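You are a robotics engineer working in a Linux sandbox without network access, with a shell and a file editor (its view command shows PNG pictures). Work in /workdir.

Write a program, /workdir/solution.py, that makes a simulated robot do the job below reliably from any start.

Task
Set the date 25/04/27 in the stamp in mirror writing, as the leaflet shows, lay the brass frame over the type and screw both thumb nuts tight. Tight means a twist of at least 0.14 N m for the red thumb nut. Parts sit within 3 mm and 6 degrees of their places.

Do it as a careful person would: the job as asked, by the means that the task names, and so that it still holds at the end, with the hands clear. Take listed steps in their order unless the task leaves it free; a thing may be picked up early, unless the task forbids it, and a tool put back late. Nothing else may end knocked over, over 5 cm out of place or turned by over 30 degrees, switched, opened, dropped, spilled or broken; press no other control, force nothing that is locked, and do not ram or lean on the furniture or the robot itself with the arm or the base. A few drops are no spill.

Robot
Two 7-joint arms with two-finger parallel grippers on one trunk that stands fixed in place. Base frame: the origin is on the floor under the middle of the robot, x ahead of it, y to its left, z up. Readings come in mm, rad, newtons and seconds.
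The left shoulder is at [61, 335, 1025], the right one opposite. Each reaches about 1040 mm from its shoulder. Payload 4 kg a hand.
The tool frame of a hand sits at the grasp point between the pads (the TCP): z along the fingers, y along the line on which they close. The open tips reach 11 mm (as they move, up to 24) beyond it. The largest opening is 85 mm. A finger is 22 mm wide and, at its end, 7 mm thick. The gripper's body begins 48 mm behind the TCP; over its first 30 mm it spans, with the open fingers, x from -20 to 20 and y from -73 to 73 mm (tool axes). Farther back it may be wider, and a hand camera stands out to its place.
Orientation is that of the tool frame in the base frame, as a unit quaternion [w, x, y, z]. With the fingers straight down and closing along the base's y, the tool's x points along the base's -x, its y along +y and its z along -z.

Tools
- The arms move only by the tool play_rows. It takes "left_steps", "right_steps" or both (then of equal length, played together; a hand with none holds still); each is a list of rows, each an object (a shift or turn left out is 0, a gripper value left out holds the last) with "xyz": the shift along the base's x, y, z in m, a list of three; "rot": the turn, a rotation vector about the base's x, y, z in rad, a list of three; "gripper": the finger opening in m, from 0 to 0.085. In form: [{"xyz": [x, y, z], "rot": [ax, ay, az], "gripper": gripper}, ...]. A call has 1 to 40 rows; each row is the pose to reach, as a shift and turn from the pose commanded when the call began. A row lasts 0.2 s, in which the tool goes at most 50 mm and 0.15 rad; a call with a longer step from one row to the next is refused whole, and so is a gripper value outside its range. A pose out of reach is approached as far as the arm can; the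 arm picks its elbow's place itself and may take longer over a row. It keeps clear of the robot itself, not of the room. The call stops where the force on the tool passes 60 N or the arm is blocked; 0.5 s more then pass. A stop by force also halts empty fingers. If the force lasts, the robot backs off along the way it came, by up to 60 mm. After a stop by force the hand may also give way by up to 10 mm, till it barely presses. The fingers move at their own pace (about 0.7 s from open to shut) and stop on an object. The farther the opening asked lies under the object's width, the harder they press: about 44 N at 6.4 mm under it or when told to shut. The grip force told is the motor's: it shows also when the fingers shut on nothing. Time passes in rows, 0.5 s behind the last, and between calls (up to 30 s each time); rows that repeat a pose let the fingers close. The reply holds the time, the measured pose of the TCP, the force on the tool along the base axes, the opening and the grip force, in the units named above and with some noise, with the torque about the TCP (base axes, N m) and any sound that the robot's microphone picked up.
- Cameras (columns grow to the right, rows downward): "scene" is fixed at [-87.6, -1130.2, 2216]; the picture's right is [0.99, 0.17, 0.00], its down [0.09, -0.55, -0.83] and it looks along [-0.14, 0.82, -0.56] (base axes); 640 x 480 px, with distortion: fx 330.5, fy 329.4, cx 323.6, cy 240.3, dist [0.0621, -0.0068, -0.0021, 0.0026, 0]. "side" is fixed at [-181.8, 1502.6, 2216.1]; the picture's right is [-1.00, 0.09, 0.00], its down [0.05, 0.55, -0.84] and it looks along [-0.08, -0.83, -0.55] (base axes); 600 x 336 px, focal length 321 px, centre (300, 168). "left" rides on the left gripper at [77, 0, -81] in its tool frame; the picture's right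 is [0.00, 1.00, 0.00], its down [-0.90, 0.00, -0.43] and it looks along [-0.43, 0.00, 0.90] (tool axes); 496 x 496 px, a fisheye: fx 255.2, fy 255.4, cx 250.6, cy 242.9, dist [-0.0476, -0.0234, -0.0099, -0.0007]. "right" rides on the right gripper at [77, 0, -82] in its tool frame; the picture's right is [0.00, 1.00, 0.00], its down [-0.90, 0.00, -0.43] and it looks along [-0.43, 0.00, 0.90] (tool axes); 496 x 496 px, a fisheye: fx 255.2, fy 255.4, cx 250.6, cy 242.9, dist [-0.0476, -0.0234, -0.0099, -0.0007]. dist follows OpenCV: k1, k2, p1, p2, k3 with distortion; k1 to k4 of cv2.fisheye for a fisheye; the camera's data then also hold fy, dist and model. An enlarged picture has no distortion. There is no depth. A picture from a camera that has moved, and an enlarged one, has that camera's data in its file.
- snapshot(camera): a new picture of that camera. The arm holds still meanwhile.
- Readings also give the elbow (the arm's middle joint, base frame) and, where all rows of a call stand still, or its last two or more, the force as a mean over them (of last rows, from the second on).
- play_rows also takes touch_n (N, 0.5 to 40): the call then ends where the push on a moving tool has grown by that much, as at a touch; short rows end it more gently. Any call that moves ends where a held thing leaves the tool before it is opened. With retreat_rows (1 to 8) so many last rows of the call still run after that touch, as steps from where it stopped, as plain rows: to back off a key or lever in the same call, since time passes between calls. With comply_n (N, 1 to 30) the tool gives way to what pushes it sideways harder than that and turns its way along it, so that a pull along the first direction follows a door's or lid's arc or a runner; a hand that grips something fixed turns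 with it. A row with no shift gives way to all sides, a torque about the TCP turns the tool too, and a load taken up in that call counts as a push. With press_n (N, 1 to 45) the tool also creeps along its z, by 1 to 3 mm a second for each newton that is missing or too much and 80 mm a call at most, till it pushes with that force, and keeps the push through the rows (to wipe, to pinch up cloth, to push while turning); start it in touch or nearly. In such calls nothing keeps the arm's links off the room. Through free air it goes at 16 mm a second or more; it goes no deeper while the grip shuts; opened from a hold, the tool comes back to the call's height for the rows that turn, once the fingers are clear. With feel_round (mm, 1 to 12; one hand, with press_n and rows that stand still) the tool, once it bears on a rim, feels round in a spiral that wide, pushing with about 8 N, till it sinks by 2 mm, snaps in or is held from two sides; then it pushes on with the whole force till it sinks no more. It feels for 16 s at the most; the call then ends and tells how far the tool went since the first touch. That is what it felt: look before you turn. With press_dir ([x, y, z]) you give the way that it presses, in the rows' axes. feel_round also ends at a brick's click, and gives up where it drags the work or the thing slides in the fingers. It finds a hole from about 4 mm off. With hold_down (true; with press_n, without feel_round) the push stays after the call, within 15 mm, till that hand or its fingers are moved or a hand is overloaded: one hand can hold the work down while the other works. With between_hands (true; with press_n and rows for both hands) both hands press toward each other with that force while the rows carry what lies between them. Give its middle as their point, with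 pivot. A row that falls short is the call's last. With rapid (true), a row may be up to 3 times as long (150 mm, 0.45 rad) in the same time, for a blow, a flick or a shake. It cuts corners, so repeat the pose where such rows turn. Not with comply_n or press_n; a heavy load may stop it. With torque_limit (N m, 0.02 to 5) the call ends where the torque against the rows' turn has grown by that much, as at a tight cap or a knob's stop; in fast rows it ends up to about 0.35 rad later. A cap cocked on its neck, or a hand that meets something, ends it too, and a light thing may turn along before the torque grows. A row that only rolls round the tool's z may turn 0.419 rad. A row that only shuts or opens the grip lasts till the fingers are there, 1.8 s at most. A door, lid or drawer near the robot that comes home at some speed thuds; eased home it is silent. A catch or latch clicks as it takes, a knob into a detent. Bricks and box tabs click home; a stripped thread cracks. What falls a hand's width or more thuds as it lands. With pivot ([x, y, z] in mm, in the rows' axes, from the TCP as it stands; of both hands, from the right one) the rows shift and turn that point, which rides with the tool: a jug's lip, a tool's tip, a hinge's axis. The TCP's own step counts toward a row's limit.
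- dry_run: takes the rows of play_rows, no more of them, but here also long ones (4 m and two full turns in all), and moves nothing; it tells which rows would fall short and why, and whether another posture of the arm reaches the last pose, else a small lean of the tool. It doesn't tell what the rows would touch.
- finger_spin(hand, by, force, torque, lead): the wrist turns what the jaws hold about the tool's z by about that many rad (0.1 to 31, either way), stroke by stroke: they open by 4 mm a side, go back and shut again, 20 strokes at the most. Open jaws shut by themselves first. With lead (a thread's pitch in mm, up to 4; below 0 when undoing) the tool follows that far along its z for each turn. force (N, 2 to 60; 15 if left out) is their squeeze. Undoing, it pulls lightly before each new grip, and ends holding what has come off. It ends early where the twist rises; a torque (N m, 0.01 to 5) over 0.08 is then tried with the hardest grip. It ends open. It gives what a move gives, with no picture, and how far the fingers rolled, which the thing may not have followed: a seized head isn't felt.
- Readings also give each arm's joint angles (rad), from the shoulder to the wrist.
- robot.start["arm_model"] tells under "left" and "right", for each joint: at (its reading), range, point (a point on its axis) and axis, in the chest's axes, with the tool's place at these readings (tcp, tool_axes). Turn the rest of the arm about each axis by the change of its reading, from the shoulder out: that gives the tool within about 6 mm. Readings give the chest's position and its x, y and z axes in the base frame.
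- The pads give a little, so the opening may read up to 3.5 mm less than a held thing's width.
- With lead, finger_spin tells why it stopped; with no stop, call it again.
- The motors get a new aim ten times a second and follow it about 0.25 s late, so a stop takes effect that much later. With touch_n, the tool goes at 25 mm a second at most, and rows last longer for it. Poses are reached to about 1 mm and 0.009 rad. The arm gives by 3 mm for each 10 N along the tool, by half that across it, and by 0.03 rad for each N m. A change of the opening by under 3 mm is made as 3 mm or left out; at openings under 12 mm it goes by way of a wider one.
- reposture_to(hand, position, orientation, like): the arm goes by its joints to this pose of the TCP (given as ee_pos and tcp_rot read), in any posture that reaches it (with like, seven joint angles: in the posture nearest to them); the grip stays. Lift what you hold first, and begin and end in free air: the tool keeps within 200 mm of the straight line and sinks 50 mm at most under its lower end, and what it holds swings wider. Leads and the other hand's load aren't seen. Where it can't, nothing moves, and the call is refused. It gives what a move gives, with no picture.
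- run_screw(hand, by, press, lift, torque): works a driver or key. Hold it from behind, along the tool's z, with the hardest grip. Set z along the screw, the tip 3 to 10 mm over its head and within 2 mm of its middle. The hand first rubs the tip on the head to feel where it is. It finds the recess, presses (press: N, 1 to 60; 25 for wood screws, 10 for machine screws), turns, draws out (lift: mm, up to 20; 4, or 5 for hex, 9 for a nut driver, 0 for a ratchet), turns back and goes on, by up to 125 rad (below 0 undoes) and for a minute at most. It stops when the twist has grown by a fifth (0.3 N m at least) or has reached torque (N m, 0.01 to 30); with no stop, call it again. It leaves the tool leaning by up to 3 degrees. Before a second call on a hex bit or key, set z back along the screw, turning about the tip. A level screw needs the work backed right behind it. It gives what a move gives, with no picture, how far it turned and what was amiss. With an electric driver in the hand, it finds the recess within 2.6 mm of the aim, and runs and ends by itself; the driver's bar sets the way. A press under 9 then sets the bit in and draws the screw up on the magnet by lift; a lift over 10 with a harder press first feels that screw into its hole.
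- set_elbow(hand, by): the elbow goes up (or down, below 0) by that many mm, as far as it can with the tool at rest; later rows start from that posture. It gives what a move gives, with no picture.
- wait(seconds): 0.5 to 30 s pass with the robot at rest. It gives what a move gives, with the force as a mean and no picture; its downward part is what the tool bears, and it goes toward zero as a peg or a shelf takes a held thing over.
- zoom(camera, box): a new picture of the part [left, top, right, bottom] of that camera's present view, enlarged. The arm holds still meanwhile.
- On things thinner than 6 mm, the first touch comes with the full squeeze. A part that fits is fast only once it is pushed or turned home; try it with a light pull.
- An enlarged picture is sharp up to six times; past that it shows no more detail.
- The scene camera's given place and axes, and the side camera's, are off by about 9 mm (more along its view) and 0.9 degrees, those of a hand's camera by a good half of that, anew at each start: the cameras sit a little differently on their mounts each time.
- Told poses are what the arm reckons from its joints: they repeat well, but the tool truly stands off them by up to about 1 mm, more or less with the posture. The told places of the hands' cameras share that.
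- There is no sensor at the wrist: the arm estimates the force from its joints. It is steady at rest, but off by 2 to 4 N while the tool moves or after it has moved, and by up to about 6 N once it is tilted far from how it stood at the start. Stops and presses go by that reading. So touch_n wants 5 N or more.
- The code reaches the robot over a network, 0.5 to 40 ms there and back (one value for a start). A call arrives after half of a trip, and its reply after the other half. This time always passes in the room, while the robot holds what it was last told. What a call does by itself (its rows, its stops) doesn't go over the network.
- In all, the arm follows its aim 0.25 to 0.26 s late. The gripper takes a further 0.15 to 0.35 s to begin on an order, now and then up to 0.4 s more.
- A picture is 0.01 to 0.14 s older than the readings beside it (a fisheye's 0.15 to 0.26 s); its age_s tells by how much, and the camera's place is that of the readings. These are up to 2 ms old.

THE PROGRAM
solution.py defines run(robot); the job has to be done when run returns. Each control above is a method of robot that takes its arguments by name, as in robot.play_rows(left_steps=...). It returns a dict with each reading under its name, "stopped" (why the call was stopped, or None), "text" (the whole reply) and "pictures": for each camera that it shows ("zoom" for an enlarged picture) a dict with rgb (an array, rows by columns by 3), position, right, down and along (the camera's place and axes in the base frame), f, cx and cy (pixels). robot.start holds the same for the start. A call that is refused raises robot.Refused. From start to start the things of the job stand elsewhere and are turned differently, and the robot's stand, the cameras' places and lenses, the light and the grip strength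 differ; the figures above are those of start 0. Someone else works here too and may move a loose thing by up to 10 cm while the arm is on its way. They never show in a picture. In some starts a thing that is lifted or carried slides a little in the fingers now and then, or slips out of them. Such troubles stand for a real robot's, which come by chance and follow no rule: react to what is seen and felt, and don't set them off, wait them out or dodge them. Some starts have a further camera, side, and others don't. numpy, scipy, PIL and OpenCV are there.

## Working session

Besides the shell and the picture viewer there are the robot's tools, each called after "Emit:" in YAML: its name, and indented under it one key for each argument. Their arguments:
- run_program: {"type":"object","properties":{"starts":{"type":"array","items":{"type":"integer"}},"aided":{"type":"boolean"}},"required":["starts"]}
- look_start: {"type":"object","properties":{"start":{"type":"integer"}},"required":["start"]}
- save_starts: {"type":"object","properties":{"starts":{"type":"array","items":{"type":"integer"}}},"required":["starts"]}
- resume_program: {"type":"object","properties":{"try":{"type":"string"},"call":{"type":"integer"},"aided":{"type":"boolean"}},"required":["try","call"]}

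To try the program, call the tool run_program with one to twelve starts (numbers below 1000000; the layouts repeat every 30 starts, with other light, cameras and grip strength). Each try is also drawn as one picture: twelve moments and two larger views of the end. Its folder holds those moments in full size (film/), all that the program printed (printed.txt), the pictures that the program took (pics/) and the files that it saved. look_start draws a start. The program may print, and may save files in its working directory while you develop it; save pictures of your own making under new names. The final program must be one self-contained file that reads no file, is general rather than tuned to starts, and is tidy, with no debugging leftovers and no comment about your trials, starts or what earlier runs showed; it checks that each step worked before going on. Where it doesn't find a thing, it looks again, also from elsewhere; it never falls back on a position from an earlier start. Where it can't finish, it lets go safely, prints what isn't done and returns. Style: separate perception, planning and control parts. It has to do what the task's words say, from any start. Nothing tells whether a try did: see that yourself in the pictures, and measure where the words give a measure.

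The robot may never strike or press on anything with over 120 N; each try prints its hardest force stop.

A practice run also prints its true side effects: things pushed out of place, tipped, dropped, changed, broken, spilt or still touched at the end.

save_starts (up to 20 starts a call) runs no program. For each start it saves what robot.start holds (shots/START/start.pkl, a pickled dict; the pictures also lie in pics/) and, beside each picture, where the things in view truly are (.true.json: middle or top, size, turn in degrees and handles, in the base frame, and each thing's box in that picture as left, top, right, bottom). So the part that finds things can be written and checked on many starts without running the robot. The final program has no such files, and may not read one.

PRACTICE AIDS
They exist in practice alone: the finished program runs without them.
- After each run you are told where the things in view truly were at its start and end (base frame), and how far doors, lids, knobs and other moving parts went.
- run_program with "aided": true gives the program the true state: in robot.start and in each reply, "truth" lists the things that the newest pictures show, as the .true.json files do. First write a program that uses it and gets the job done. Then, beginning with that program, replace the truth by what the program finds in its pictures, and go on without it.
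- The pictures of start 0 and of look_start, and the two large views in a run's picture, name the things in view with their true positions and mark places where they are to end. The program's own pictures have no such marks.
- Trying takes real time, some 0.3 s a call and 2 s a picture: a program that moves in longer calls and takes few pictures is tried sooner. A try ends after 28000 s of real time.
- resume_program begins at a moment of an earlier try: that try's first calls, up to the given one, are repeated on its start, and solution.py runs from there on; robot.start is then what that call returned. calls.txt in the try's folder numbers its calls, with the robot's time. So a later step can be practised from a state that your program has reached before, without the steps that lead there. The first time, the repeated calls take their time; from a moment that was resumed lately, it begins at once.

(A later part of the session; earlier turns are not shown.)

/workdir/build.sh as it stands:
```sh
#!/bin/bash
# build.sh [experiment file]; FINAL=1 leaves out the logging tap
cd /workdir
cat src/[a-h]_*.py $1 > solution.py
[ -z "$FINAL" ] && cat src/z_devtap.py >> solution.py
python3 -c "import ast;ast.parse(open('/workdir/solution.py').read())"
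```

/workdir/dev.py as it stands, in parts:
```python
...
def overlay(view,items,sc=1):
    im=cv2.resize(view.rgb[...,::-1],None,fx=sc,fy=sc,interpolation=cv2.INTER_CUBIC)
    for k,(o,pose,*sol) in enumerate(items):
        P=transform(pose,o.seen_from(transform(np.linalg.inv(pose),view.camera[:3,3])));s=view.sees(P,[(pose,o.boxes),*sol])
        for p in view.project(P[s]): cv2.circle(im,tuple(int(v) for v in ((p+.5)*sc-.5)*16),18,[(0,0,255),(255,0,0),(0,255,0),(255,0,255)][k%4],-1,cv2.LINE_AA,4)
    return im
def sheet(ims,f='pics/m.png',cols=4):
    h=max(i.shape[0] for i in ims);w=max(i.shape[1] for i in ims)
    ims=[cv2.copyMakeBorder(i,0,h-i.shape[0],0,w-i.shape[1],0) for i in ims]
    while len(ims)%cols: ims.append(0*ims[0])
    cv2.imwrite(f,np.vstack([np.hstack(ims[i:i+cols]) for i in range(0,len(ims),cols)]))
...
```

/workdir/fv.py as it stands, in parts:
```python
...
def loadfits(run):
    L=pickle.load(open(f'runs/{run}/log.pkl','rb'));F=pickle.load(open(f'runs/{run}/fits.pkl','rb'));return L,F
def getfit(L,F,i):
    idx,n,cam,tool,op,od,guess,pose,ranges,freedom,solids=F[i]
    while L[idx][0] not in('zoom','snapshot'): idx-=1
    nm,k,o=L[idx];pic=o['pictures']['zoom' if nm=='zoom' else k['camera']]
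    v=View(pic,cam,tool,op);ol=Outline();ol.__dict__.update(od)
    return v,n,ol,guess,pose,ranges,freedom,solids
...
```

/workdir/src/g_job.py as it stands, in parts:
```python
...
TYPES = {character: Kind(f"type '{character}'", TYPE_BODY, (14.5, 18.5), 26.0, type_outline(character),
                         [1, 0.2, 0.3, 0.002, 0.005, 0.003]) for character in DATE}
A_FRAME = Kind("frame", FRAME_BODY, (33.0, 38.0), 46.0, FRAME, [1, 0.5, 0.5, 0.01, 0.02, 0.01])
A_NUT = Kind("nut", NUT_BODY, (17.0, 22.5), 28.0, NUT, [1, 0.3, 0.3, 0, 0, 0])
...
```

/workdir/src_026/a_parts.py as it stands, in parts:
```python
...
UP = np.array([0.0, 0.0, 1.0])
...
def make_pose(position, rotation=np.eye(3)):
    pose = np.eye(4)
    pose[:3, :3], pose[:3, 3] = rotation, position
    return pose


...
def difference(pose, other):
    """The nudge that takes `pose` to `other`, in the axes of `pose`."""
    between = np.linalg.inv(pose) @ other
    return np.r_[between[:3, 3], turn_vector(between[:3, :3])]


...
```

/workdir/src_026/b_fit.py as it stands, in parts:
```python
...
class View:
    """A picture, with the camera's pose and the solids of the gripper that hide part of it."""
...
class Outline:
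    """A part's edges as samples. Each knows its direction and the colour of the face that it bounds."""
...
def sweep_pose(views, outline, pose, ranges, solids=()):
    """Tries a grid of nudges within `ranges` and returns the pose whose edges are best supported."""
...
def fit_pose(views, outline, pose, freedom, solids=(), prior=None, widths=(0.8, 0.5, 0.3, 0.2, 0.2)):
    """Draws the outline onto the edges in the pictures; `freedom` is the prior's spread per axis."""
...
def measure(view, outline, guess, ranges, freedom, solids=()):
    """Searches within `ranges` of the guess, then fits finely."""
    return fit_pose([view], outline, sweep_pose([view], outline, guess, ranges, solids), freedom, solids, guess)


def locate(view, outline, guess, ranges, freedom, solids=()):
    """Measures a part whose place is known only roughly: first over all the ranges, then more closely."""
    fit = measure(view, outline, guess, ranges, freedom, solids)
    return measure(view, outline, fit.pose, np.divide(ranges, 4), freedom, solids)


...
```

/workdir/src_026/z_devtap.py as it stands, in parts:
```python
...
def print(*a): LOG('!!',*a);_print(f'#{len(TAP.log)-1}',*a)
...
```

View /workdir/pics/m.png

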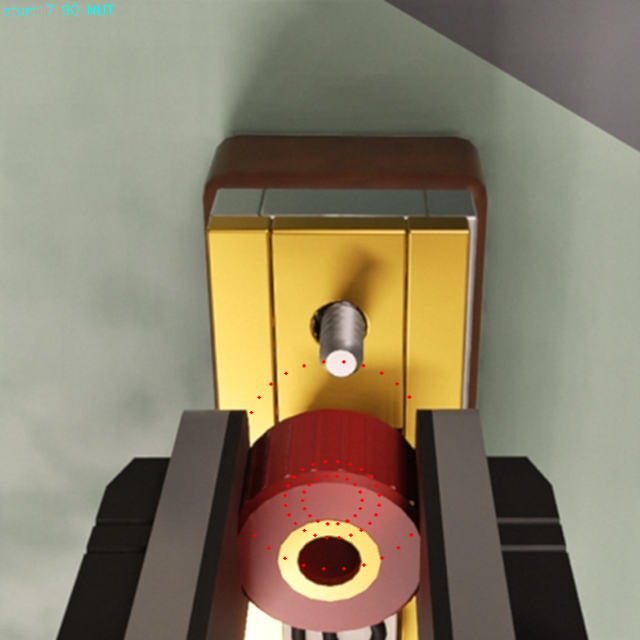

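```bash
cd /workdir && ./build.sh && cat fv.py && cat > t54.py <<'EOF'
from fv import *
import collections
def new(view,outline,guess,freedom):
    fit=measure(view,outline,guess,[0.7,0,0,0,0,0],freedom)
    slid=sweep_pose([view],outline,guess@make_pose(-4.0*UP),[0,0,6,0,0,0])
    other=fit_pose([view],outline,slid,[0.15,freedom[1],3.0,*freedom[3:]])
    return fit,other,difference(guess,slid)[2]
KIND={'NUT':A_NUT,'FRAME':A_FRAME,'TYPE':TYPES['2']}
for r in sorted(glob.glob('runs/032_*')+glob.glob('runs/026_*')+glob.glob('runs/019_*')):
    r=r[5:];L,F=loadfits(r);o=[]
    for k,f in enumerate(F):
        if f[8] is not None: continue
        view=View(L[f[0]][2]['pictures']['zoom'],f[2],f[3],f[4]);out=Outline();out.__dict__.update(f[5])
        a,b,dz=new(view,out,f[6],f[9]);o.append(f'{f[1]} dz={dz:.1f} stay={a.quality:.2f}({difference(f[6],a.pose)[0]:.1f},{difference(f[6],a.pose)[2]:.1f}) slid={b.quality:.2f}')
    if o: print(r,' | '.join(o))
EOF
python3 t54.py
```

```text
from dev import *
def loadfits(run):
    L=pickle.load(open(f'runs/{run}/log.pkl','rb'));F=pickle.load(open(f'runs/{run}/fits.pkl','rb'));return L,F
def getfit(L,F,i):
    idx,n,cam,tool,op,od,guess,pose,ranges,freedom,solids=F[i]
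    while L[idx][0] not in('zoom','snapshot'): idx-=1
    nm,k,o=L[idx];pic=o['pictures']['zoom' if nm=='zoom' else k['camera']]
    v=View(pic,cam,tool,op);ol=Outline();ol.__dict__.update(od)
    return v,n,ol,guess,pose,ranges,freedom,solids
if __name__=='__main__':
    ims=[]
    for a in sys.argv[1:]:
        run,ids=a.split(':');L,F=loadfits(run)
        for i in ids.split(','):
            v,n,ol,guess,pose,ranges,freedom,solids=getfit(L,F,int(i))
            sc=min(2,640/max(v.rgb.shape[:2]))
            im=overlay(v,[(ol,pose,*solids)],sc);cv2.putText(im,f'{run[4:]} {i} {n}',(3,14),0,.45,(255,255,0),1);ims.append(im)
    sheet(ims,cols=min(3,len(ims)))
019_start84 TYPE dz=-1.0 stay=0.97(-0.8,-0.2) slid=0.97
019_start86 NUT dz=1.4 stay=0.97(0.6,0.4) slid=0.97
019_start87 FRAME dz=0.9 stay=0.90(-0.3,-0.2) slid=0.90
019_start88 TYPE dz=-1.3 stay=0.84(-0.8,-0.3) slid=0.85
019_start89 FRAME dz=1.1 stay=0.85(-0.3,0.3) slid=0.84
026_start90 TYPE dz=-1.0 stay=0.96(-0.9,-0.1) slid=0.90 | FRAME dz=1.1 stay=0.91(-0.3,0.3) slid=0.86 | NUT dz=1.2 stay=0.95(0.8,0.1) slid=0.97
026_start91 TYPE dz=-1.4 stay=0.86(-1.0,-0.2) slid=0.85
026_start92 TYPE dz=-2.7 stay=0.59(-1.3,-0.1) slid=0.92 | FRAME dz=-5.8 stay=0.43(0.4,-0.3) slid=0.83
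026_start93 TYPE dz=-2.6 stay=0.28(1.0,0.1) slid=0.90
026_start95 TYPE dz=1.0 stay=0.91(0.4,0.2) slid=0.85 | FRAME dz=-3.5 stay=0.78(0.6,-0.9) slid=0.87
026_start96 TYPE dz=-3.0 stay=0.25(0.8,0.1) slid=0.88
026_start98 TYPE dz=-1.6 stay=0.87(-1.2,-0.3) slid=0.91
032_start17 TYPE dz=-1.3 stay=0.83(-0.9,-0.2) slid=0.80 | FRAME dz=-1.4 stay=0.88(0.3,0.0) slid=0.87 | NUT dz=-5.7 stay=0.16(0.8,0.0) slid=0.16
```

```bash
cd /workdir && cat > t55.py <<'EOF'
from fv import *
L,F=loadfits('032_start17');v,n,ol,guess,pose,ranges,freedom,solids=getfit(L,F,90)
ims=[overlay(v,[(ol,guess)],1)]
for rng,fr in(([6,0,6,0,0,0],[3,.3,3,0,0,0]),([6,0,6,0,.4,0],[3,.3,3,0,.2,0])):
    f=locate(v,ol,guess,rng,fr);print(difference(guess,f.pose).round(2),f.quality,f.count);ims.append(overlay(v,[(ol,f.pose)],1))
sheet([cv2.resize(i,None,fx=420/i.shape[0],fy=420/i.shape[0]) for i in ims],cols=3)
T=L[231][2]['truth'];T=T['things'] if isinstance(T,dict) else T;print([x for x in T if 'nut' in x['name']],guess[:3,3])
EOF
python3 t55.py
```

```text
[0.32 0.04 4.18 0.   0.   0.  ] 0.9516129032258065 62
[ 0.27  0.05  4.26  0.    0.01 -0.  ] 0.9516129032258065 62
[{'name': 'red thumb nut', 'centre': [678.0, 373.0, 805.0], 'size': [21.0, 21.0, 12.0], 'yaw': 143.0, 'tilt': 0, 'foot_top_z': [798.0, 811.0]}, {'name': 'red thumb nut', 'centre': [465.0, 531.0, 726.0], 'size': [21.0, 21.0, 12.0], 'yaw': 143.0, 'tilt': 0, 'foot_top_z': [720.0, 732.0]}] [677.9  372.86 806.46]
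```

View /workdir/pics/m.png

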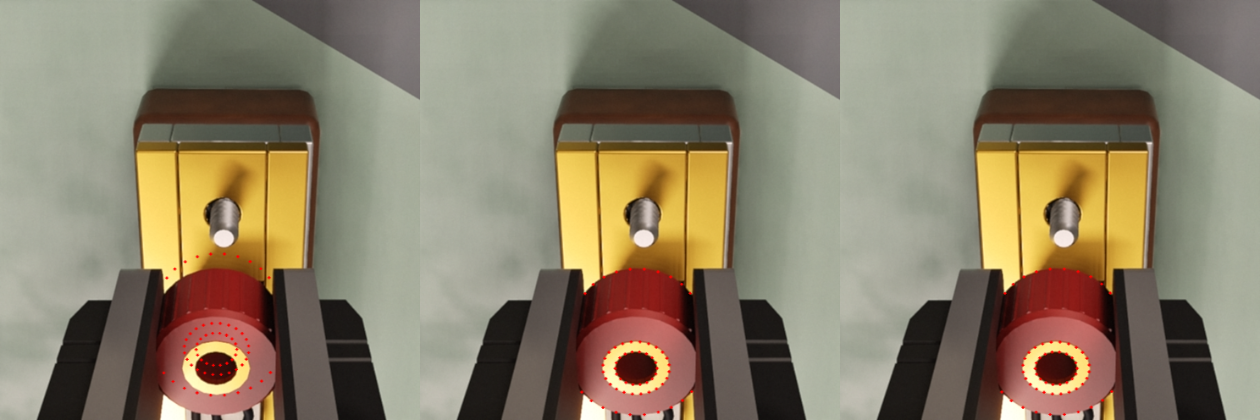

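```bash
cd /workdir; cat build.sh; wc -l src/*.py; grep -n "def track_held" -A45 src/b_fit.py; grep -n "def find_missing_types" -A40 src/g_job.py
```

```text
#!/bin/bash
# build.sh [experiment file]; FINAL=1 leaves out the logging tap
cd /workdir
cat src/[a-h]_*.py $1 > solution.py
[ -z "$FINAL" ] && cat src/z_devtap.py >> solution.py
python3 -c "import ast;ast.parse(open('/workdir/solution.py').read())"
   129 src/a_parts.py
   424 src/b_fit.py
   253 src/c_find.py
   160 src/d_stray.py
   497 src/e_plan.py
   130 src/f_control.py
   585 src/g_job.py
    75 src/z_devtap.py
  2253 total
386:def track_held(view, outline, guess, freedom):
387-    """Measures a part between the fingers, where it may have slid down."""
388-    slid = sweep_pose([view], outline, guess @ make_pose(-4.0 * UP), [0, 0, 6, 0, 0, 0])
389-    if abs(difference(guess, slid)[2]) < 0.9:
390-        return measure(view, outline, guess, [0.7, 0, 0, 0, 0, 0], freedom)
391-    return fit_pose([view], outline, slid, [0.15, freedom[1], 3.0, *freedom[3:]])
392-
393-
394-def follow_turn(view, outline, pose, pivot, limit):
395-    """The pose of a part that may have turned about `pivot`, by any angle up to `limit`."""
396-    guesses = [pose @ pivot @ level_pose([0, 0, 0], angle) @ np.linalg.inv(pivot)
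397-               for angle in np.linspace(0, limit, int(abs(limit) / 0.05) + 1)]
398-    fits = [measure(view, outline, guess, [2, 2, 0, 0, 0, 0], [2, 2, 0.3, 0, 0, 0.03]) for guess in guesses]
399-    return max(fits, key=lambda fit: fit.quality * fit.count).pose if limit else pose
400-
401-
402-def nut_gap(view, seat):
403-    """How far a nut stands over its seat, or None. Near the seat, the stud's tip in its bore tells exactly."""
404-    nut = measure(view, NUT, shifted(seat, 3 * UP), [1, 1, 4, 0, 0, 0], [0.5, 0.5, 4, 0, 0, 0])
405-    if not nut.good:
406-        return None
407-    gap = nut.pose[2, 3] - seat[2, 3]
408-    bush = measure(view, BUSH, nut.pose, [1, 1, 0, 0, 0, 0], [2, 2, 0, 0, 0, 0])
409-    tip = measure(view, TIP, shifted(bush.pose, -3.5 * UP), [0, 0, 2.5, 0, 0, 0], [0, 0, 3, 0, 0, 0])
410-    exact = (bush.pose - tip.pose)[2, 3] + STUD_HEIGHT - NUT_SEAT
411-    return exact if gap < 3.5 and tip.good and abs(exact - gap) < 1.6 else gap - 1.0
412-
413-
414-def fit_fingers(views):
415-    """Where the told camera sees the open fingers; this shows how it really sits on its mount."""
416-    outline, tool = finger_outline(views[0].opening), views[0].tool
417-    for view in views:
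418-        view.solids = []
419-    pose = sweep_pose(views, outline, tool, [18, 18, 18, 0, 0, 0])
420-    pose = sweep_pose(views, outline, pose, [3, 3, 3, 0, 0, 0])
421-    return fit_pose(views, outline, pose, [10, 10, 10, 0.012, 0.012, 0.012], prior=tool,
422-                    widths=(0.8, 0.6, 0.4, 0.3, 0.2, 0.15, 0.15))
423-
424-
375:    def find_missing_types(self):
376-        """Any type that is still needed and is not in the rack may be in the way, so it is fetched first."""
377-        bench = self.bench
378-        for _ in range(4):
379-            missing = Counter(DATE[self.types_set:]) - Counter(character for character, _ in bench.types)
380-            if not missing:
381-                return
382-            face = self.recover(TYPES[min(missing)])
383-            self.go_look(look_pose(bench.shoulder, face, 50, 70))
384-            view = self.arm.zoom(transform(face, box_corners((-25, -25, 0), (25, 25, 0))))
385-            bench.types += read_types([view], face, (18, 18))[:1]
386-        raise Trouble("not all the characters are to be seen")
387-
388-    def pick_type(self, character):
389-        arm, bench, kind = self.arm, self.bench, TYPES[character]
390-        guess = max((pose for name, pose in bench.types if name == character),
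391-                    key=lambda pose: pose[2, 3] < bench.table + TYPE_HEIGHT + 4)    # first what is not in the rack
392-        bench.types = [(name, pose) for name, pose in bench.types if pose is not guess]
393-        self.go(shifted(self.type_grip(guess), 23 * UP), 30.0)
394-        view = arm.zoom(transform(guess, box_corners((-16, -20, -TYPE_HEIGHT), (16, 20, 0))))
395-        fit = measure(view, kind.outline, guess, [4, 4, 0, 0, 0, 0.1], [3, 3, 0.3, 0, 0, 0.1])
396-        if not fit.good or not shows_character(view, fit.pose, character):
397-            self.recover(kind, [self.middle_of(TYPE_BODY, guess)])
398-            raise Trouble(f"the {kind.name} did not stand as it should")
399-        self.grasp(kind, self.type_grip(fit.pose), fit.pose)
400-
401-    def type_grip(self, pose):
402-        return reachable_grip(self.arm.shoulder, transform(pose, [-2.5, 0, -15.5]), yaw_of(pose), 2 * STEM_HALF[1])
403-
404-    def insert_type(self, seat):
405-        self.track_stamp(self.hover(seat, TYPE_HEIGHT + 6, (-50, -24, -FACE_SEAT), (14, 24)))
406-        for probe in PROBES:
407-            self.track_stamp(self.hover(seat, POCKET_DEPTH + 7, (-45, -22, -FACE_SEAT), (11, 22)))
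408-            goal = self.tool_for(self.bench.holder @ seat @ make_pose([*probe, 0]))
409-            if self.arm.lower(goal, 2.0) < POCKET_DEPTH - 5:
410-                return self.release()
411-        raise Trouble("the type does not go into its pocket")
412-
413-    # ---- the frame
414-
415-    def lay_frame(self):
```

```bash
cd /workdir; cat src/a_parts.py src/b_fit.py
```

```text
"""Sets a date in a stamp in mirror writing, lays the clamp frame on and tightens both thumb nuts.

The file has five parts: dimensions, perception, planning, control and the job's steps.
Lengths are in mm and angles in rad. A pose is a 4 x 4 matrix in the robot's base frame.
"""
from collections import Counter
from itertools import combinations, product

import cv2
import numpy as np
from scipy.spatial.transform import Rotation

# ======================================================================================
# Dimensions and geometry
# ======================================================================================

DATE = "25/04/27"
TABLE_HEIGHT = 720.0      # nominal; the height that counts is measured
MAT_HALF = (299.0, 168.0)     # the part of the green mat that lies free in front of the leaflet
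BESIDE_MAT = 170.0        # the table goes on to the right of the mat

# Each part's origin is the middle of its top face, with x along its row or its length.
HOLDER_HEIGHT, HOLDER_HALF = 33.6, (104.0, 22.0)
POCKET_PITCH, POCKET_HALF, POCKET_DEPTH = 18.0, (7.57, 12.03), 9.5
STUD_X, STUD_HEIGHT = 89.0, 17.45
TYPE_HEIGHT, STEM_HEIGHT, STEM_HALF, FOOT_HALF = 31.0, 19.0, (7.0, 8.5), (7.0, 11.5)
RACK_HALF, RACK_FLOOR = (118.0, 54.0), 8.0
FRAME_HALF, FRAME_THICKNESS, WINDOW_HALF = (104.0, 18.0), 5.0, (71.5, 9.5)
REST_HALF, REST_HEIGHT = (64.0, 25.0), 10.0
REST_BOXES = [((-64, -25, -10), (-56, 25, 0)), ((56, -25, -10), (64, 25, 0)), ((-56, -6, -10), (56, 6, -6))]
NUT_RADIUS, NUT_HEIGHT, THREAD_PITCH = 10.5, 12.0, 1.0
NUT_FLAT = np.pi / 4      # between the pads a nut behaves like an octagon

# Heights of the parts' top faces over the holder's, once they are in place.
FACE_SEAT = TYPE_HEIGHT - POCKET_DEPTH
FRAME_SEAT = FACE_SEAT - STEM_HEIGHT + FRAME_THICKNESS
NUT_SEAT = FRAME_SEAT + NUT_HEIGHT
THREAD_START = NUT_SEAT + 5.5

FULL_OPENING = 85.0
UP = np.array([0.0, 0.0, 1.0])
FINGERS_DOWN = np.diag([-1.0, 1.0, -1.0])


def tip_length(opening):
    """How far the finger tips reach beyond the TCP; they swing on 57.5 mm links."""
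    return np.sqrt(57.5 ** 2 - (opening / 2 - 5.6) ** 2) - 33.0


def make_pose(position, rotation=np.eye(3)):
    pose = np.eye(4)
    pose[:3, :3], pose[:3, 3] = rotation, position
    return pose


def turn(vector):
    return Rotation.from_rotvec(vector).as_matrix()


def turn_vector(rotation):
    return Rotation.from_matrix(rotation).as_rotvec()


def level_pose(position, yaw=0.0):
    return make_pose(position, turn(UP * yaw))


def nudge(delta):
    """The pose for a shift (first three values) and a turn (last three)."""
    return make_pose(delta[:3], turn(delta[3:]))


def difference(pose, other):
    """The nudge that takes `pose` to `other`, in the axes of `pose`."""
    between = np.linalg.inv(pose) @ other
    return np.r_[between[:3, 3], turn_vector(between[:3, :3])]


def shifted(pose, by):
    return make_pose(pose[:3, 3] + by, pose[:3, :3])


def at_height(pose, height):
    return shifted(pose, (height - pose[2, 3]) * UP)


def distance(pose, other):
    """The distance between two poses as seen from above."""
    return np.linalg.norm(pose[:2, 3] - other[:2, 3])


def transform(pose, points):
    return np.asarray(points, float) @ pose[:3, :3].T + pose[:3, 3]


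def yaw_of(pose):
    return np.arctan2(pose[1, 0], pose[0, 0])


def tilt_of(pose):
    return np.arccos(np.clip(pose[2, 2], -1, 1))


def wrap(angle, period=2 * np.pi):
    return (angle + period / 2) % period - period / 2


def heading(yaw):
    return np.array([np.cos(yaw), np.sin(yaw), 0.0])


def box_corners(low, high):
    return np.array([[x, y, z] for x in (low[0], high[0]) for y in (low[1], high[1])
                     for z in (low[2], high[2])], float)


def type_seat(index):
    """Mirror writing runs from right to left, so the first character lies at the holder's +x end."""
    return make_pose([(3.5 - index) * POCKET_PITCH, 0, FACE_SEAT])


def nut_seat(end, height=NUT_SEAT):
    return make_pose([end * STUD_X, 0, height])


class Trouble(Exception):
    """A step did not work out."""


# ======================================================================================
# Perception: pictures, outlines of the parts, and fitting the one to the other
# ======================================================================================

BRIGHT, DARK = (0.58, 0.58, 0.58), (-0.58, -0.58, -0.58)
WHITE, RED, ANY = (0.0, 0.3, 1.0), (0.8, -0.9, -0.3), (0.0, 0.0, 0.0)
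YELLOW, GREEN = (0.41, 0.41, -0.82), (0.0, 1.0, 0.0)


class View:
    """A picture, with the camera's pose and the solids of the gripper that hide part of it."""

    def __init__(self, picture, camera, tool, opening):
        self.rgb = picture["rgb"]
        self.lens = picture
        self.camera, self.tool, self.opening = camera, tool, opening
        self.solids = [(tool, gripper_boxes(opening))]

    def tinted(self, gain):
        return View({**self.lens, "rgb": self.rgb * gain}, self.camera, self.tool, self.opening)

    def project(self, points):
        return project(self.lens, self.camera, points)

    def sees(self, points, solids=(), border=3):
        pixels = self.project(points)
        height, width = self.rgb.shape[:2]
        seen = np.all((pixels > border) & (pixels < [width - 1 - border, height - 1 - border]), axis=1)
        if is_fisheye(self.lens):
            seen &= np.hypot(*(pixels - [self.lens["cx"], self.lens["cy"]]).T) < 0.47 * width
        for pose, boxes in [*self.solids, *solids]:
            seen[seen] = ~blocked(self.camera[:3, 3], points[seen], pose, boxes)
        return seen

    def pixels_per_mm(self, point):
        return self.lens["f"] / max(20.0, (point - self.camera[:3, 3]) @ self.camera[:3, 2])


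def is_fisheye(lens):
    return lens.get("model") == "fisheye"


def project(lens, camera, points):
    x, y, z = ((points - camera[:3, 3]) @ camera[:3, :3]).T
    if is_fisheye(lens):
        radius = np.hypot(x, y) + 1e-9
        angle = np.minimum(np.arctan2(radius, z), 1.3)
        scale = angle * np.polyval([*lens["dist"][::-1], 1.0], angle ** 2) / radius
    else:
        scale = 1.0 / np.maximum(z, 1e-3)
    return np.stack([lens["cx"] + lens["f"] * x * scale,
                     lens["cy"] + lens.get("fy", lens["f"]) * y * scale], axis=1)


def blocked(eye, points, pose, boxes):
    """Which of the points lie behind one of the boxes (given in the axes of `pose`)."""
    inverse = np.linalg.inv(pose)
    start = transform(inverse, eye)
    rays = transform(inverse, points) - start
    rays[np.abs(rays) < 1e-9] = 1e-9
    hidden = np.zeros(len(points), bool)
    for low, high in boxes:
        first, second = (np.array(low) - start) / rays, (np.array(high) - start) / rays
        enter, leave = np.minimum(first, second).max(axis=1), np.maximum(first, second).min(axis=1)
        hidden |= (enter < leave) & (enter < 1.0) & (leave > 0.0)
    return hidden


def with_mirrored(boxes):
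    return boxes + [((low[0], -high[1], low[2]), (high[0], -low[1], high[2])) for low, high in boxes]


def finger_boxes(opening):
    half, tip = opening / 2, tip_length(opening)
    return with_mirrored([((-11.5, half - 0.2, tip - 38), (11.5, half + 7.5, tip - 1)),
                          ((-9, half + 6, tip - 40), (9, half + 17, tip - 7)),
                          ((-21, half + 1, tip - 56), (21, half + 30, tip - 37))])


def gripper_boxes(opening):
    links = with_mirrored([((-21, opening / 4, -62), (21, 76, tip_length(opening) - 50))])
    return finger_boxes(opening) + links + [((-40, -45, -140), (40, 45, -56))]


class Outline:
    """A part's edges as samples. Each knows its direction and the colour of the face that it bounds."""

    def __init__(self, boxes=()):
        self.boxes = list(boxes)
        self.points, self.tangents, self.inward, self.colours, self.walls = (np.zeros((0, 3)) for _ in range(5))
        self.play = np.zeros(0)

    def add(self, points, tangents, inward, colour, wall):
        """Where a `wall` of the face's own colour is in sight below an edge, its foot is the edge."""
        for name, values in (("points", points), ("tangents", tangents), ("inward", inward),
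                             ("colours", colour), ("walls", -wall * UP)):
            setattr(self, name, np.vstack([getattr(self, name), np.broadcast_to(values, points.shape)]))
        self.play = np.r_[self.play, np.zeros(len(points))]

    def line(self, start, end, count, inward=UP, colour=ANY, wall=0.0):
        start, end = np.array(start, float), np.array(end, float)
        shares = (np.arange(count)[:, None] + 1.0) / (count + 1)
        self.add(start + (end - start) * shares, (end - start) / np.linalg.norm(end - start), inward, colour, wall)

    def rectangle(self, centre, half, counts, colour=ANY, wall=0.0):
        (x, y, z), (a, b) = centre, half
        for side in (-1, 1):
            self.line((x - a, y + side * b, z), (x + a, y + side * b, z), counts[0], (0, -side, 0), colour, wall)
            self.line((x + side * a, y - b, z), (x + side * a, y + b, z), counts[1], (-side, 0, 0), colour, wall)

    def circle(self, centre, radius, count, colour=ANY, wall=0.0, arc=2 * np.pi):
        angles = arc * ((np.arange(count) + 0.5) / count - 0.5)
        outward = np.stack([np.cos(angles), np.sin(angles), 0 * angles], axis=1)
        self.add(centre + radius * outward, np.cross(UP, outward), -outward, colour, wall)

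    def include(self, other, place, edges=True, play=0.0):
        """Adds a part that lies within `play` of this place; without its edges it only hides what is behind."""
        self.boxes += [(np.add(low, place[:3, 3]), np.add(high, place[:3, 3])) for low, high in other.boxes]
        if edges:
            self.points = np.vstack([self.points, other.points + place[:3, 3]])
            self.play = np.r_[self.play, other.play + play]
            for name in ("tangents", "inward", "colours", "walls"):
                setattr(self, name, np.vstack([getattr(self, name), getattr(other, name)]))

    def seen_from(self, eye):
        """The samples' places for a camera at `eye`, in the part's axes."""
        facing = np.sum((eye - self.points) * self.inward, axis=1) < 0
        return self.points + self.walls * facing[:, None]


def finger_outline(opening):
    outline, tip = Outline(), tip_length(opening)
    for side in (-1, 1):
        face, out = side * (opening / 2 + 0.1), np.array([0, side, 0])
        rubber, back = face + side * 1.4, face + side * 6.4
        outline.line((11, rubber, tip - 38), (11, rubber, tip - 5), 14, out, BRIGHT)
        outline.line((11, back, tip - 37), (11, back, tip - 14), 10, -out, BRIGHT)
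        outline.line((11, rubber, tip - 37.7), (11, back, tip - 37.7), 5)
        outline.line((10, face, tip - 2.35), (10, back, tip - 2.35), 6, -UP)
        outline.line((-11, face, tip - 30), (-11, face, tip - 5), 10, (1, 0, 0), DARK)
        outline.line((-6, face, tip), (6, face, tip), 5, -UP, DARK)
    return outline


def stud_outline():
    outline = Outline([((-3.5, -3.5, 0.5), (3.5, 3.5, STUD_HEIGHT - 1.5))])
    outline.circle((0, 0, STUD_HEIGHT), 2.0, 12)
    return outline


def face_outline():
    (a, b), foot = STEM_HALF, FOOT_HALF[1]
    outline = Outline([((0.6 - a, 0.6 - b, -STEM_HEIGHT), (a - 0.6, b - 0.6, -0.6)),
                       ((0.6 - a, 0.6 - foot, 0.6 - TYPE_HEIGHT), (a - 0.6, foot - 0.6, -0.6 - STEM_HEIGHT))])
    outline.rectangle((0, 0, 0), (7.0, 8.3), (7, 8), WHITE, wall=0.8)
    return outline


def oval(y, a, b):
    return [(a * np.sin(angle), y + b * np.cos(angle)) for angle in np.linspace(0, 2 * np.pi, 17)]


# The characters' strokes, as they print.
STROKES = {
    "0": oval(0, 4.0, 6.0),
    "1": [(-2.7, 3.2), (1, 6), (1, -6)],
    "2": [(-3.8, 3.3), (-2.8, 4.9), (-0.7, 6), (1.6, 5.7), (3.3, 4.4), (3.8, 2.5), (3.2, 0.8), (-4, -6), (4, -6)],
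    "3": [(-3.4, 4.7), (-0.5, 6), (2.5, 4.9), (3.1, 2.8), (1.2, 0.5), (-0.6, 0.3), (1.7, -0.1), (3.8, -2.6),
          (2.5, -5.2), (-0.5, -6.1), (-4, -4.2)],
    "4": [(2, -6), (2, 5.8), (-4.3, -2.4), (4.5, -2.4)],
    "5": [(3.5, 6), (-2.9, 6), (-3.1, 0.5), (-0.6, 1.5), (1.7, 1.1), (3.5, -0.3), (4.1, -2.5), (3.2, -4.6),
          (1.1, -5.9), (-1.7, -5.8), (-3.7, -4.1)],
    "7": [(-4.2, 6), (4, 6), (-1.2, -6)],
    "8": oval(3.1, 3.4, 2.8)[:9] + oval(-2.9, 4.0, 3.1) + oval(3.1, 3.4, 2.8)[8:],
    "/": [(2.5, 6), (-2.5, -6)],
}


def type_outline(character):
    """A type with its foot and its mirrored character, whose round strokes are seen slantwise along x."""
    outline, (a, foot) = face_outline(), FOOT_HALF
    for side in (-1, 1):
        x, bottom = side * (a - 0.1), 0.4 - TYPE_HEIGHT
        outline.line((x, -foot, bottom), (x, foot, bottom), 10, UP, YELLOW)
        for y in (0.2 - foot, foot - 0.2):
            outline.line((x, y, bottom), (x, y, -STEM_HEIGHT), 6, (0, -np.sign(y), 0), YELLOW)
    corners = np.array([(-x, y, 0.6) for x, y in STROKES[character]])
    for start, end in zip(corners, corners[1:]):
        length = np.linalg.norm(end - start)
        for across in np.cross([UP, -UP], end - start) / length:
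            edge = across * [1.45, 1, 0] / np.linalg.norm(across * [1.2, 1, 0])
            outline.line(start + edge, end + edge, max(1, int(length / 1.2) - 1), -across, DARK)
    return outline


def frame_outline():
    (a, b), (c, d), low = FRAME_HALF, WINDOW_HALF, 0.6 - FRAME_THICKNESS
    outline = Outline([((0.6 - a, d + 0.6, low), (a - 0.6, b - 0.7, -0.6)),
                       ((0.6 - a, 0.7 - b, low), (a - 0.6, -d - 0.6, -0.6)),
                       ((c + 0.6, -d - 1, low), (a - 0.7, d + 1, -0.6)),
                       ((0.7 - a, -d - 1, low), (-c - 0.6, d + 1, -0.6))])
    outline.rectangle((0, 0, 0), (103.7, 17.75), (44, 10))
    outline.rectangle((0, 0, 0), WINDOW_HALF, (30, 6))
    for x in (-STUD_X, STUD_X):
        outline.circle((x, 0, 0), 3.75, 16)
    return outline


def bush_outline():
    """The brass bush in a nut's top."""
    outline = Outline()
    outline.circle((0, 0, 0), 5.2, 24, GREEN)
    outline.circle((0, 0, 0), 3.27, 18, DARK)
    return outline


def nut_outline():
    outline = bush_outline()
    outline.boxes = [((-a, -b, 1.5 - NUT_HEIGHT), (a, b, -1.5)) for a, b in ((8.6, 3.6), (3.6, 8.6), (6.6, 6.6))]
    outline.circle((0, 0, -0.9), 10.4, 28, RED, wall=11.35)
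    return outline


def tip_outline():
    """What shows of a stud's tip down in a nut's bore: its rim on the side away from the camera."""
    outline = Outline()
    outline.circle((0, 0, 0), 2.0, 13, BRIGHT, arc=2.1)
    return outline


STUD, FACE, FRAME = stud_outline(), face_outline(), frame_outline()
NUT, BUSH, TIP = nut_outline(), bush_outline(), tip_outline()


def stamp_outline(types=0, frame=False, nuts=()):
    """The holder with its first so many types, perhaps the frame, and nuts at these ends."""
    outline = Outline()
    if frame:
        rim = Outline(FRAME.boxes)      # the window's edges are not to be told from the types'
        for height in (0.0, 0.3 - FRAME_THICKNESS):
            rim.rectangle((0, 0, height), (103.7, 17.75), (30, 10))
        outline.include(rim, make_pose(FRAME_SEAT * UP), play=0.4)
    else:
        outline.rectangle((0, 0, 0), (102.84, 18.77), (40, 10))
    for index in range(types):
        outline.include(FACE, type_seat(index), edges=types == len(DATE), play=0.5)
    for index in range(types, len(DATE)):
        outline.rectangle((type_seat(index)[0, 3], 0, 0), POCKET_HALF, (3, 5), DARK)
    for end in (-1, 1):
        if end in nuts:
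            outline.boxes.append(((end * STUD_X - 11, -11, FRAME_SEAT), (end * STUD_X + 11, 11, THREAD_START)))
        else:
            outline.include(STUD, nut_seat(end, 0), play=0.4 * frame)
    return outline


class EdgeSearch:
    """How strong an edge one picture shows at each distance from the expected edges of a part."""

    def __init__(self, view, outline, pose, reach, solids):
        local = outline.seen_from(transform(np.linalg.inv(pose), view.camera[:3, 3]))
        points = transform(pose, local)
        seen = view.sees(points, [*solids, (pose, outline.boxes)])
        points, local = points[seen], local[seen]
        self.count = len(points)
        if not self.count:
            return
        self.scale = view.pixels_per_mm(points.mean(axis=0))
        self.play = outline.play[seen] * self.scale
        pixels = view.project(points)

        def pixel_motion(directions):
            return (view.project(points + 0.01 * directions @ pose[:3, :3].T) - pixels) / 0.01

        along = pixel_motion(outline.tangents[seen])
        along /= np.linalg.norm(along, axis=1, keepdims=True) + 1e-9
        normal = np.stack([-along[:, 1], along[:, 0]], axis=1)
        normal *= np.where(np.sum(normal * pixel_motion(outline.inward[seen]), axis=1) < 0, -1, 1)[:, None]
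        by_shift = np.stack([np.sum(normal * pixel_motion(axis), axis=1) for axis in np.eye(3)], axis=1)
        self.jacobian = np.hstack([by_shift, np.cross(local, by_shift)])

        span = max(2.5, reach * self.scale, 2 * self.play.max())
        self.step = max(0.4, span / 40)
        offsets = np.arange(-np.ceil(span / self.step) - 1, np.ceil(span / self.step) + 1.5) * self.step
        blur = max(0.9, 0.7 * self.step)
        image = cv2.GaussianBlur(np.sqrt(view.rgb.astype(np.float32) + 4), (0, 0), blur)
        values = 0.0
        for aside in np.array([-1, 0, 1]) * np.clip(0.25 * self.scale, 0.7, 2.0):
            grid = (pixels + aside * along)[:, None] + offsets[:, None] * normal[:, None]
            values = values + cv2.remap(image, grid.astype(np.float32), None, cv2.INTER_LINEAR,
                                        borderMode=cv2.BORDER_REPLICATE) / 3
        slope = (values[:, 2:] - values[:, :-2]) * blur / self.step
        colours = outline.colours[seen]
        strength = np.where(colours.any(axis=1)[:, None], np.einsum("nmc,nc->nm", slope, colours).clip(0),
                            np.linalg.norm(slope, axis=2))
        self.offsets, self.raw = offsets[1:-1], strength
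        self.strength = strength / (strength + 1.0)

    def support(self, deltas):
        """The summed edge strength under the outline after each of these nudges."""
        columns = np.rint((deltas @ self.jacobian.T - self.offsets[0]) / self.step).astype(int)
        inside = (columns >= 0) & (columns < len(self.offsets))
        return (self.strength[np.arange(self.count), columns * inside] * inside).sum(axis=1)

    def nearest(self, width):
        """Each sample's offset to the best edge near it, in pixels, and that edge's strength."""
        raw, rows = self.raw, np.arange(self.count)
        peaks = (raw[:, 1:-1] >= raw[:, :-2]) & (raw[:, 1:-1] > raw[:, 2:])
        scores = peaks * self.strength[:, 1:-1] * np.exp(-0.5 * (self.offsets[1:-1] / width[:, None]) ** 2)
        best = scores.argmax(axis=1) + 1
        before, here, after = (raw[rows, best + k] for k in (-1, 0, 1))
        between = np.clip(0.5 * (after - before) / (2 * here - before - after + 1e-9), -0.5, 0.5)
        return self.offsets[best] + between * self.step, self.strength[rows, best] * (scores.max(axis=1) > 0)


class Fit:
    """A fitted pose, the share of the visible samples that found their edge, and their number."""

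    def __init__(self, pose, quality, count):
        self.pose, self.quality, self.count = pose, quality, count
        self.good = quality >= 0.6 and count >= 12


def edge_searches(views, outline, pose, reach, solids):
    searches = [EdgeSearch(view, outline, pose, reach, solids) for view in views]
    return [search for search in searches if search.count]


def sweep_pose(views, outline, pose, ranges, solids=()):
    """Tries a grid of nudges within `ranges` and returns the pose whose edges are best supported."""
    ranges = np.array(ranges, float)
    size = np.linalg.norm(outline.points, axis=1).max()
    extents = ranges * [1, 1, 1, size, size, size]
    searches = edge_searches(views, outline, pose, np.linalg.norm(extents) + 0.5, solids)
    step = max(0.15, (np.prod(2 * extents[extents > 0]) / 6000) ** (1 / np.count_nonzero(extents)))
    axes = [np.linspace(-limit, limit, 2 * int(np.ceil(extent / step)) + 1) for limit, extent in zip(ranges, extents)]
    deltas = np.stack(np.meshgrid(*axes), axis=-1).reshape(-1, 6)
    if not searches:
        return pose
    return pose @ nudge(deltas[sum(search.support(deltas) for search in searches).argmax()])


def fit_pose(views, outline, pose, freedom, solids=(), prior=None, widths=(0.8, 0.5, 0.3, 0.2, 0.2)):
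    """Draws the outline onto the edges in the pictures; `freedom` is the prior's spread per axis."""
    prior = pose if prior is None else prior
    stiffness = 1.0 / np.maximum(freedom, [1e-4, 1e-4, 1e-4, 1e-7, 1e-7, 1e-7]) ** 2
    quality, count = 0.0, 0
    for width in widths:
        matrix, vector, hits = np.diag(stiffness), stiffness * difference(pose, prior), []
        for search in edge_searches(views, outline, pose, 2.5 * width, solids):
            pixels = np.hypot(max(1.0, width * search.scale), search.play)
            offsets, strength = search.nearest(pixels)
            variance = 0.6 ** 2 + (0.1 * search.scale) ** 2 + (0.5 * search.play) ** 2
            weights = strength / (1 + (1.5 * offsets / pixels) ** 2) ** 2 / variance
            matrix += search.jacobian.T @ (weights[:, None] * search.jacobian)
            vector += search.jacobian.T @ (weights * offsets)
            hits.extend((strength > 0.2) & (np.abs(offsets) < max(0.8, 0.3 * search.scale) + search.play))
        if not hits:
            break
        pose = pose @ nudge(np.linalg.solve(matrix, vector))
        quality, count = float(np.mean(hits)), len(hits)
    return Fit(pose, quality, count)


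def measure(view, outline, guess, ranges, freedom, solids=()):
    """Searches within `ranges` of the guess, then fits finely."""
    return fit_pose([view], outline, sweep_pose([view], outline, guess, ranges, solids), freedom, solids, guess)


def locate(view, outline, guess, ranges, freedom, solids=()):
    """Measures a part whose place is known only roughly: first over all the ranges, then more closely."""
    fit = measure(view, outline, guess, ranges, freedom, solids)
    return measure(view, outline, fit.pose, np.divide(ranges, 4), freedom, solids)


def track(view, outline, guess, near, far, solids=()):
    """Measures a part that should be where it was. `near` and `far` are (ranges, freedom)."""
    fit = measure(view, outline, guess, *near, solids)
    if fit.quality < 0.85:
        wider = locate(view, outline, guess, *far, solids)
        if wider.good and wider.quality > fit.quality + 0.1:
            return wider
    return fit


def track_held(view, outline, guess, freedom):
    """Measures a part between the fingers, where it may have slid down."""
    slid = sweep_pose([view], outline, guess @ make_pose(-4.0 * UP), [0, 0, 6, 0, 0, 0])
    if abs(difference(guess, slid)[2]) < 0.9:
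        return measure(view, outline, guess, [0.7, 0, 0, 0, 0, 0], freedom)
    return fit_pose([view], outline, slid, [0.15, freedom[1], 3.0, *freedom[3:]])


def follow_turn(view, outline, pose, pivot, limit):
    """The pose of a part that may have turned about `pivot`, by any angle up to `limit`."""
    guesses = [pose @ pivot @ level_pose([0, 0, 0], angle) @ np.linalg.inv(pivot)
               for angle in np.linspace(0, limit, int(abs(limit) / 0.05) + 1)]
    fits = [measure(view, outline, guess, [2, 2, 0, 0, 0, 0], [2, 2, 0.3, 0, 0, 0.03]) for guess in guesses]
    return max(fits, key=lambda fit: fit.quality * fit.count).pose if limit else pose


def nut_gap(view, seat):
    """How far a nut stands over its seat, or None. Near the seat, the stud's tip in its bore tells exactly."""
    nut = measure(view, NUT, shifted(seat, 3 * UP), [1, 1, 4, 0, 0, 0], [0.5, 0.5, 4, 0, 0, 0])
    if not nut.good:
        return None
    gap = nut.pose[2, 3] - seat[2, 3]
    bush = measure(view, BUSH, nut.pose, [1, 1, 0, 0, 0, 0], [2, 2, 0, 0, 0, 0])
    tip = measure(view, TIP, shifted(bush.pose, -3.5 * UP), [0, 0, 2.5, 0, 0, 0], [0, 0, 3, 0, 0, 0])
    exact = (bush.pose - tip.pose)[2, 3] + STUD_HEIGHT - NUT_SEAT
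    return exact if gap < 3.5 and tip.good and abs(exact - gap) < 1.6 else gap - 1.0


def fit_fingers(views):
    """Where the told camera sees the open fingers; this shows how it really sits on its mount."""
    outline, tool = finger_outline(views[0].opening), views[0].tool
    for view in views:
        view.solids = []
    pose = sweep_pose(views, outline, tool, [18, 18, 18, 0, 0, 0])
    pose = sweep_pose(views, outline, pose, [3, 3, 3, 0, 0, 0])
    return fit_pose(views, outline, pose, [10, 10, 10, 0.012, 0.012, 0.012], prior=tool,
                    widths=(0.8, 0.6, 0.4, 0.3, 0.2, 0.15, 0.15))
```

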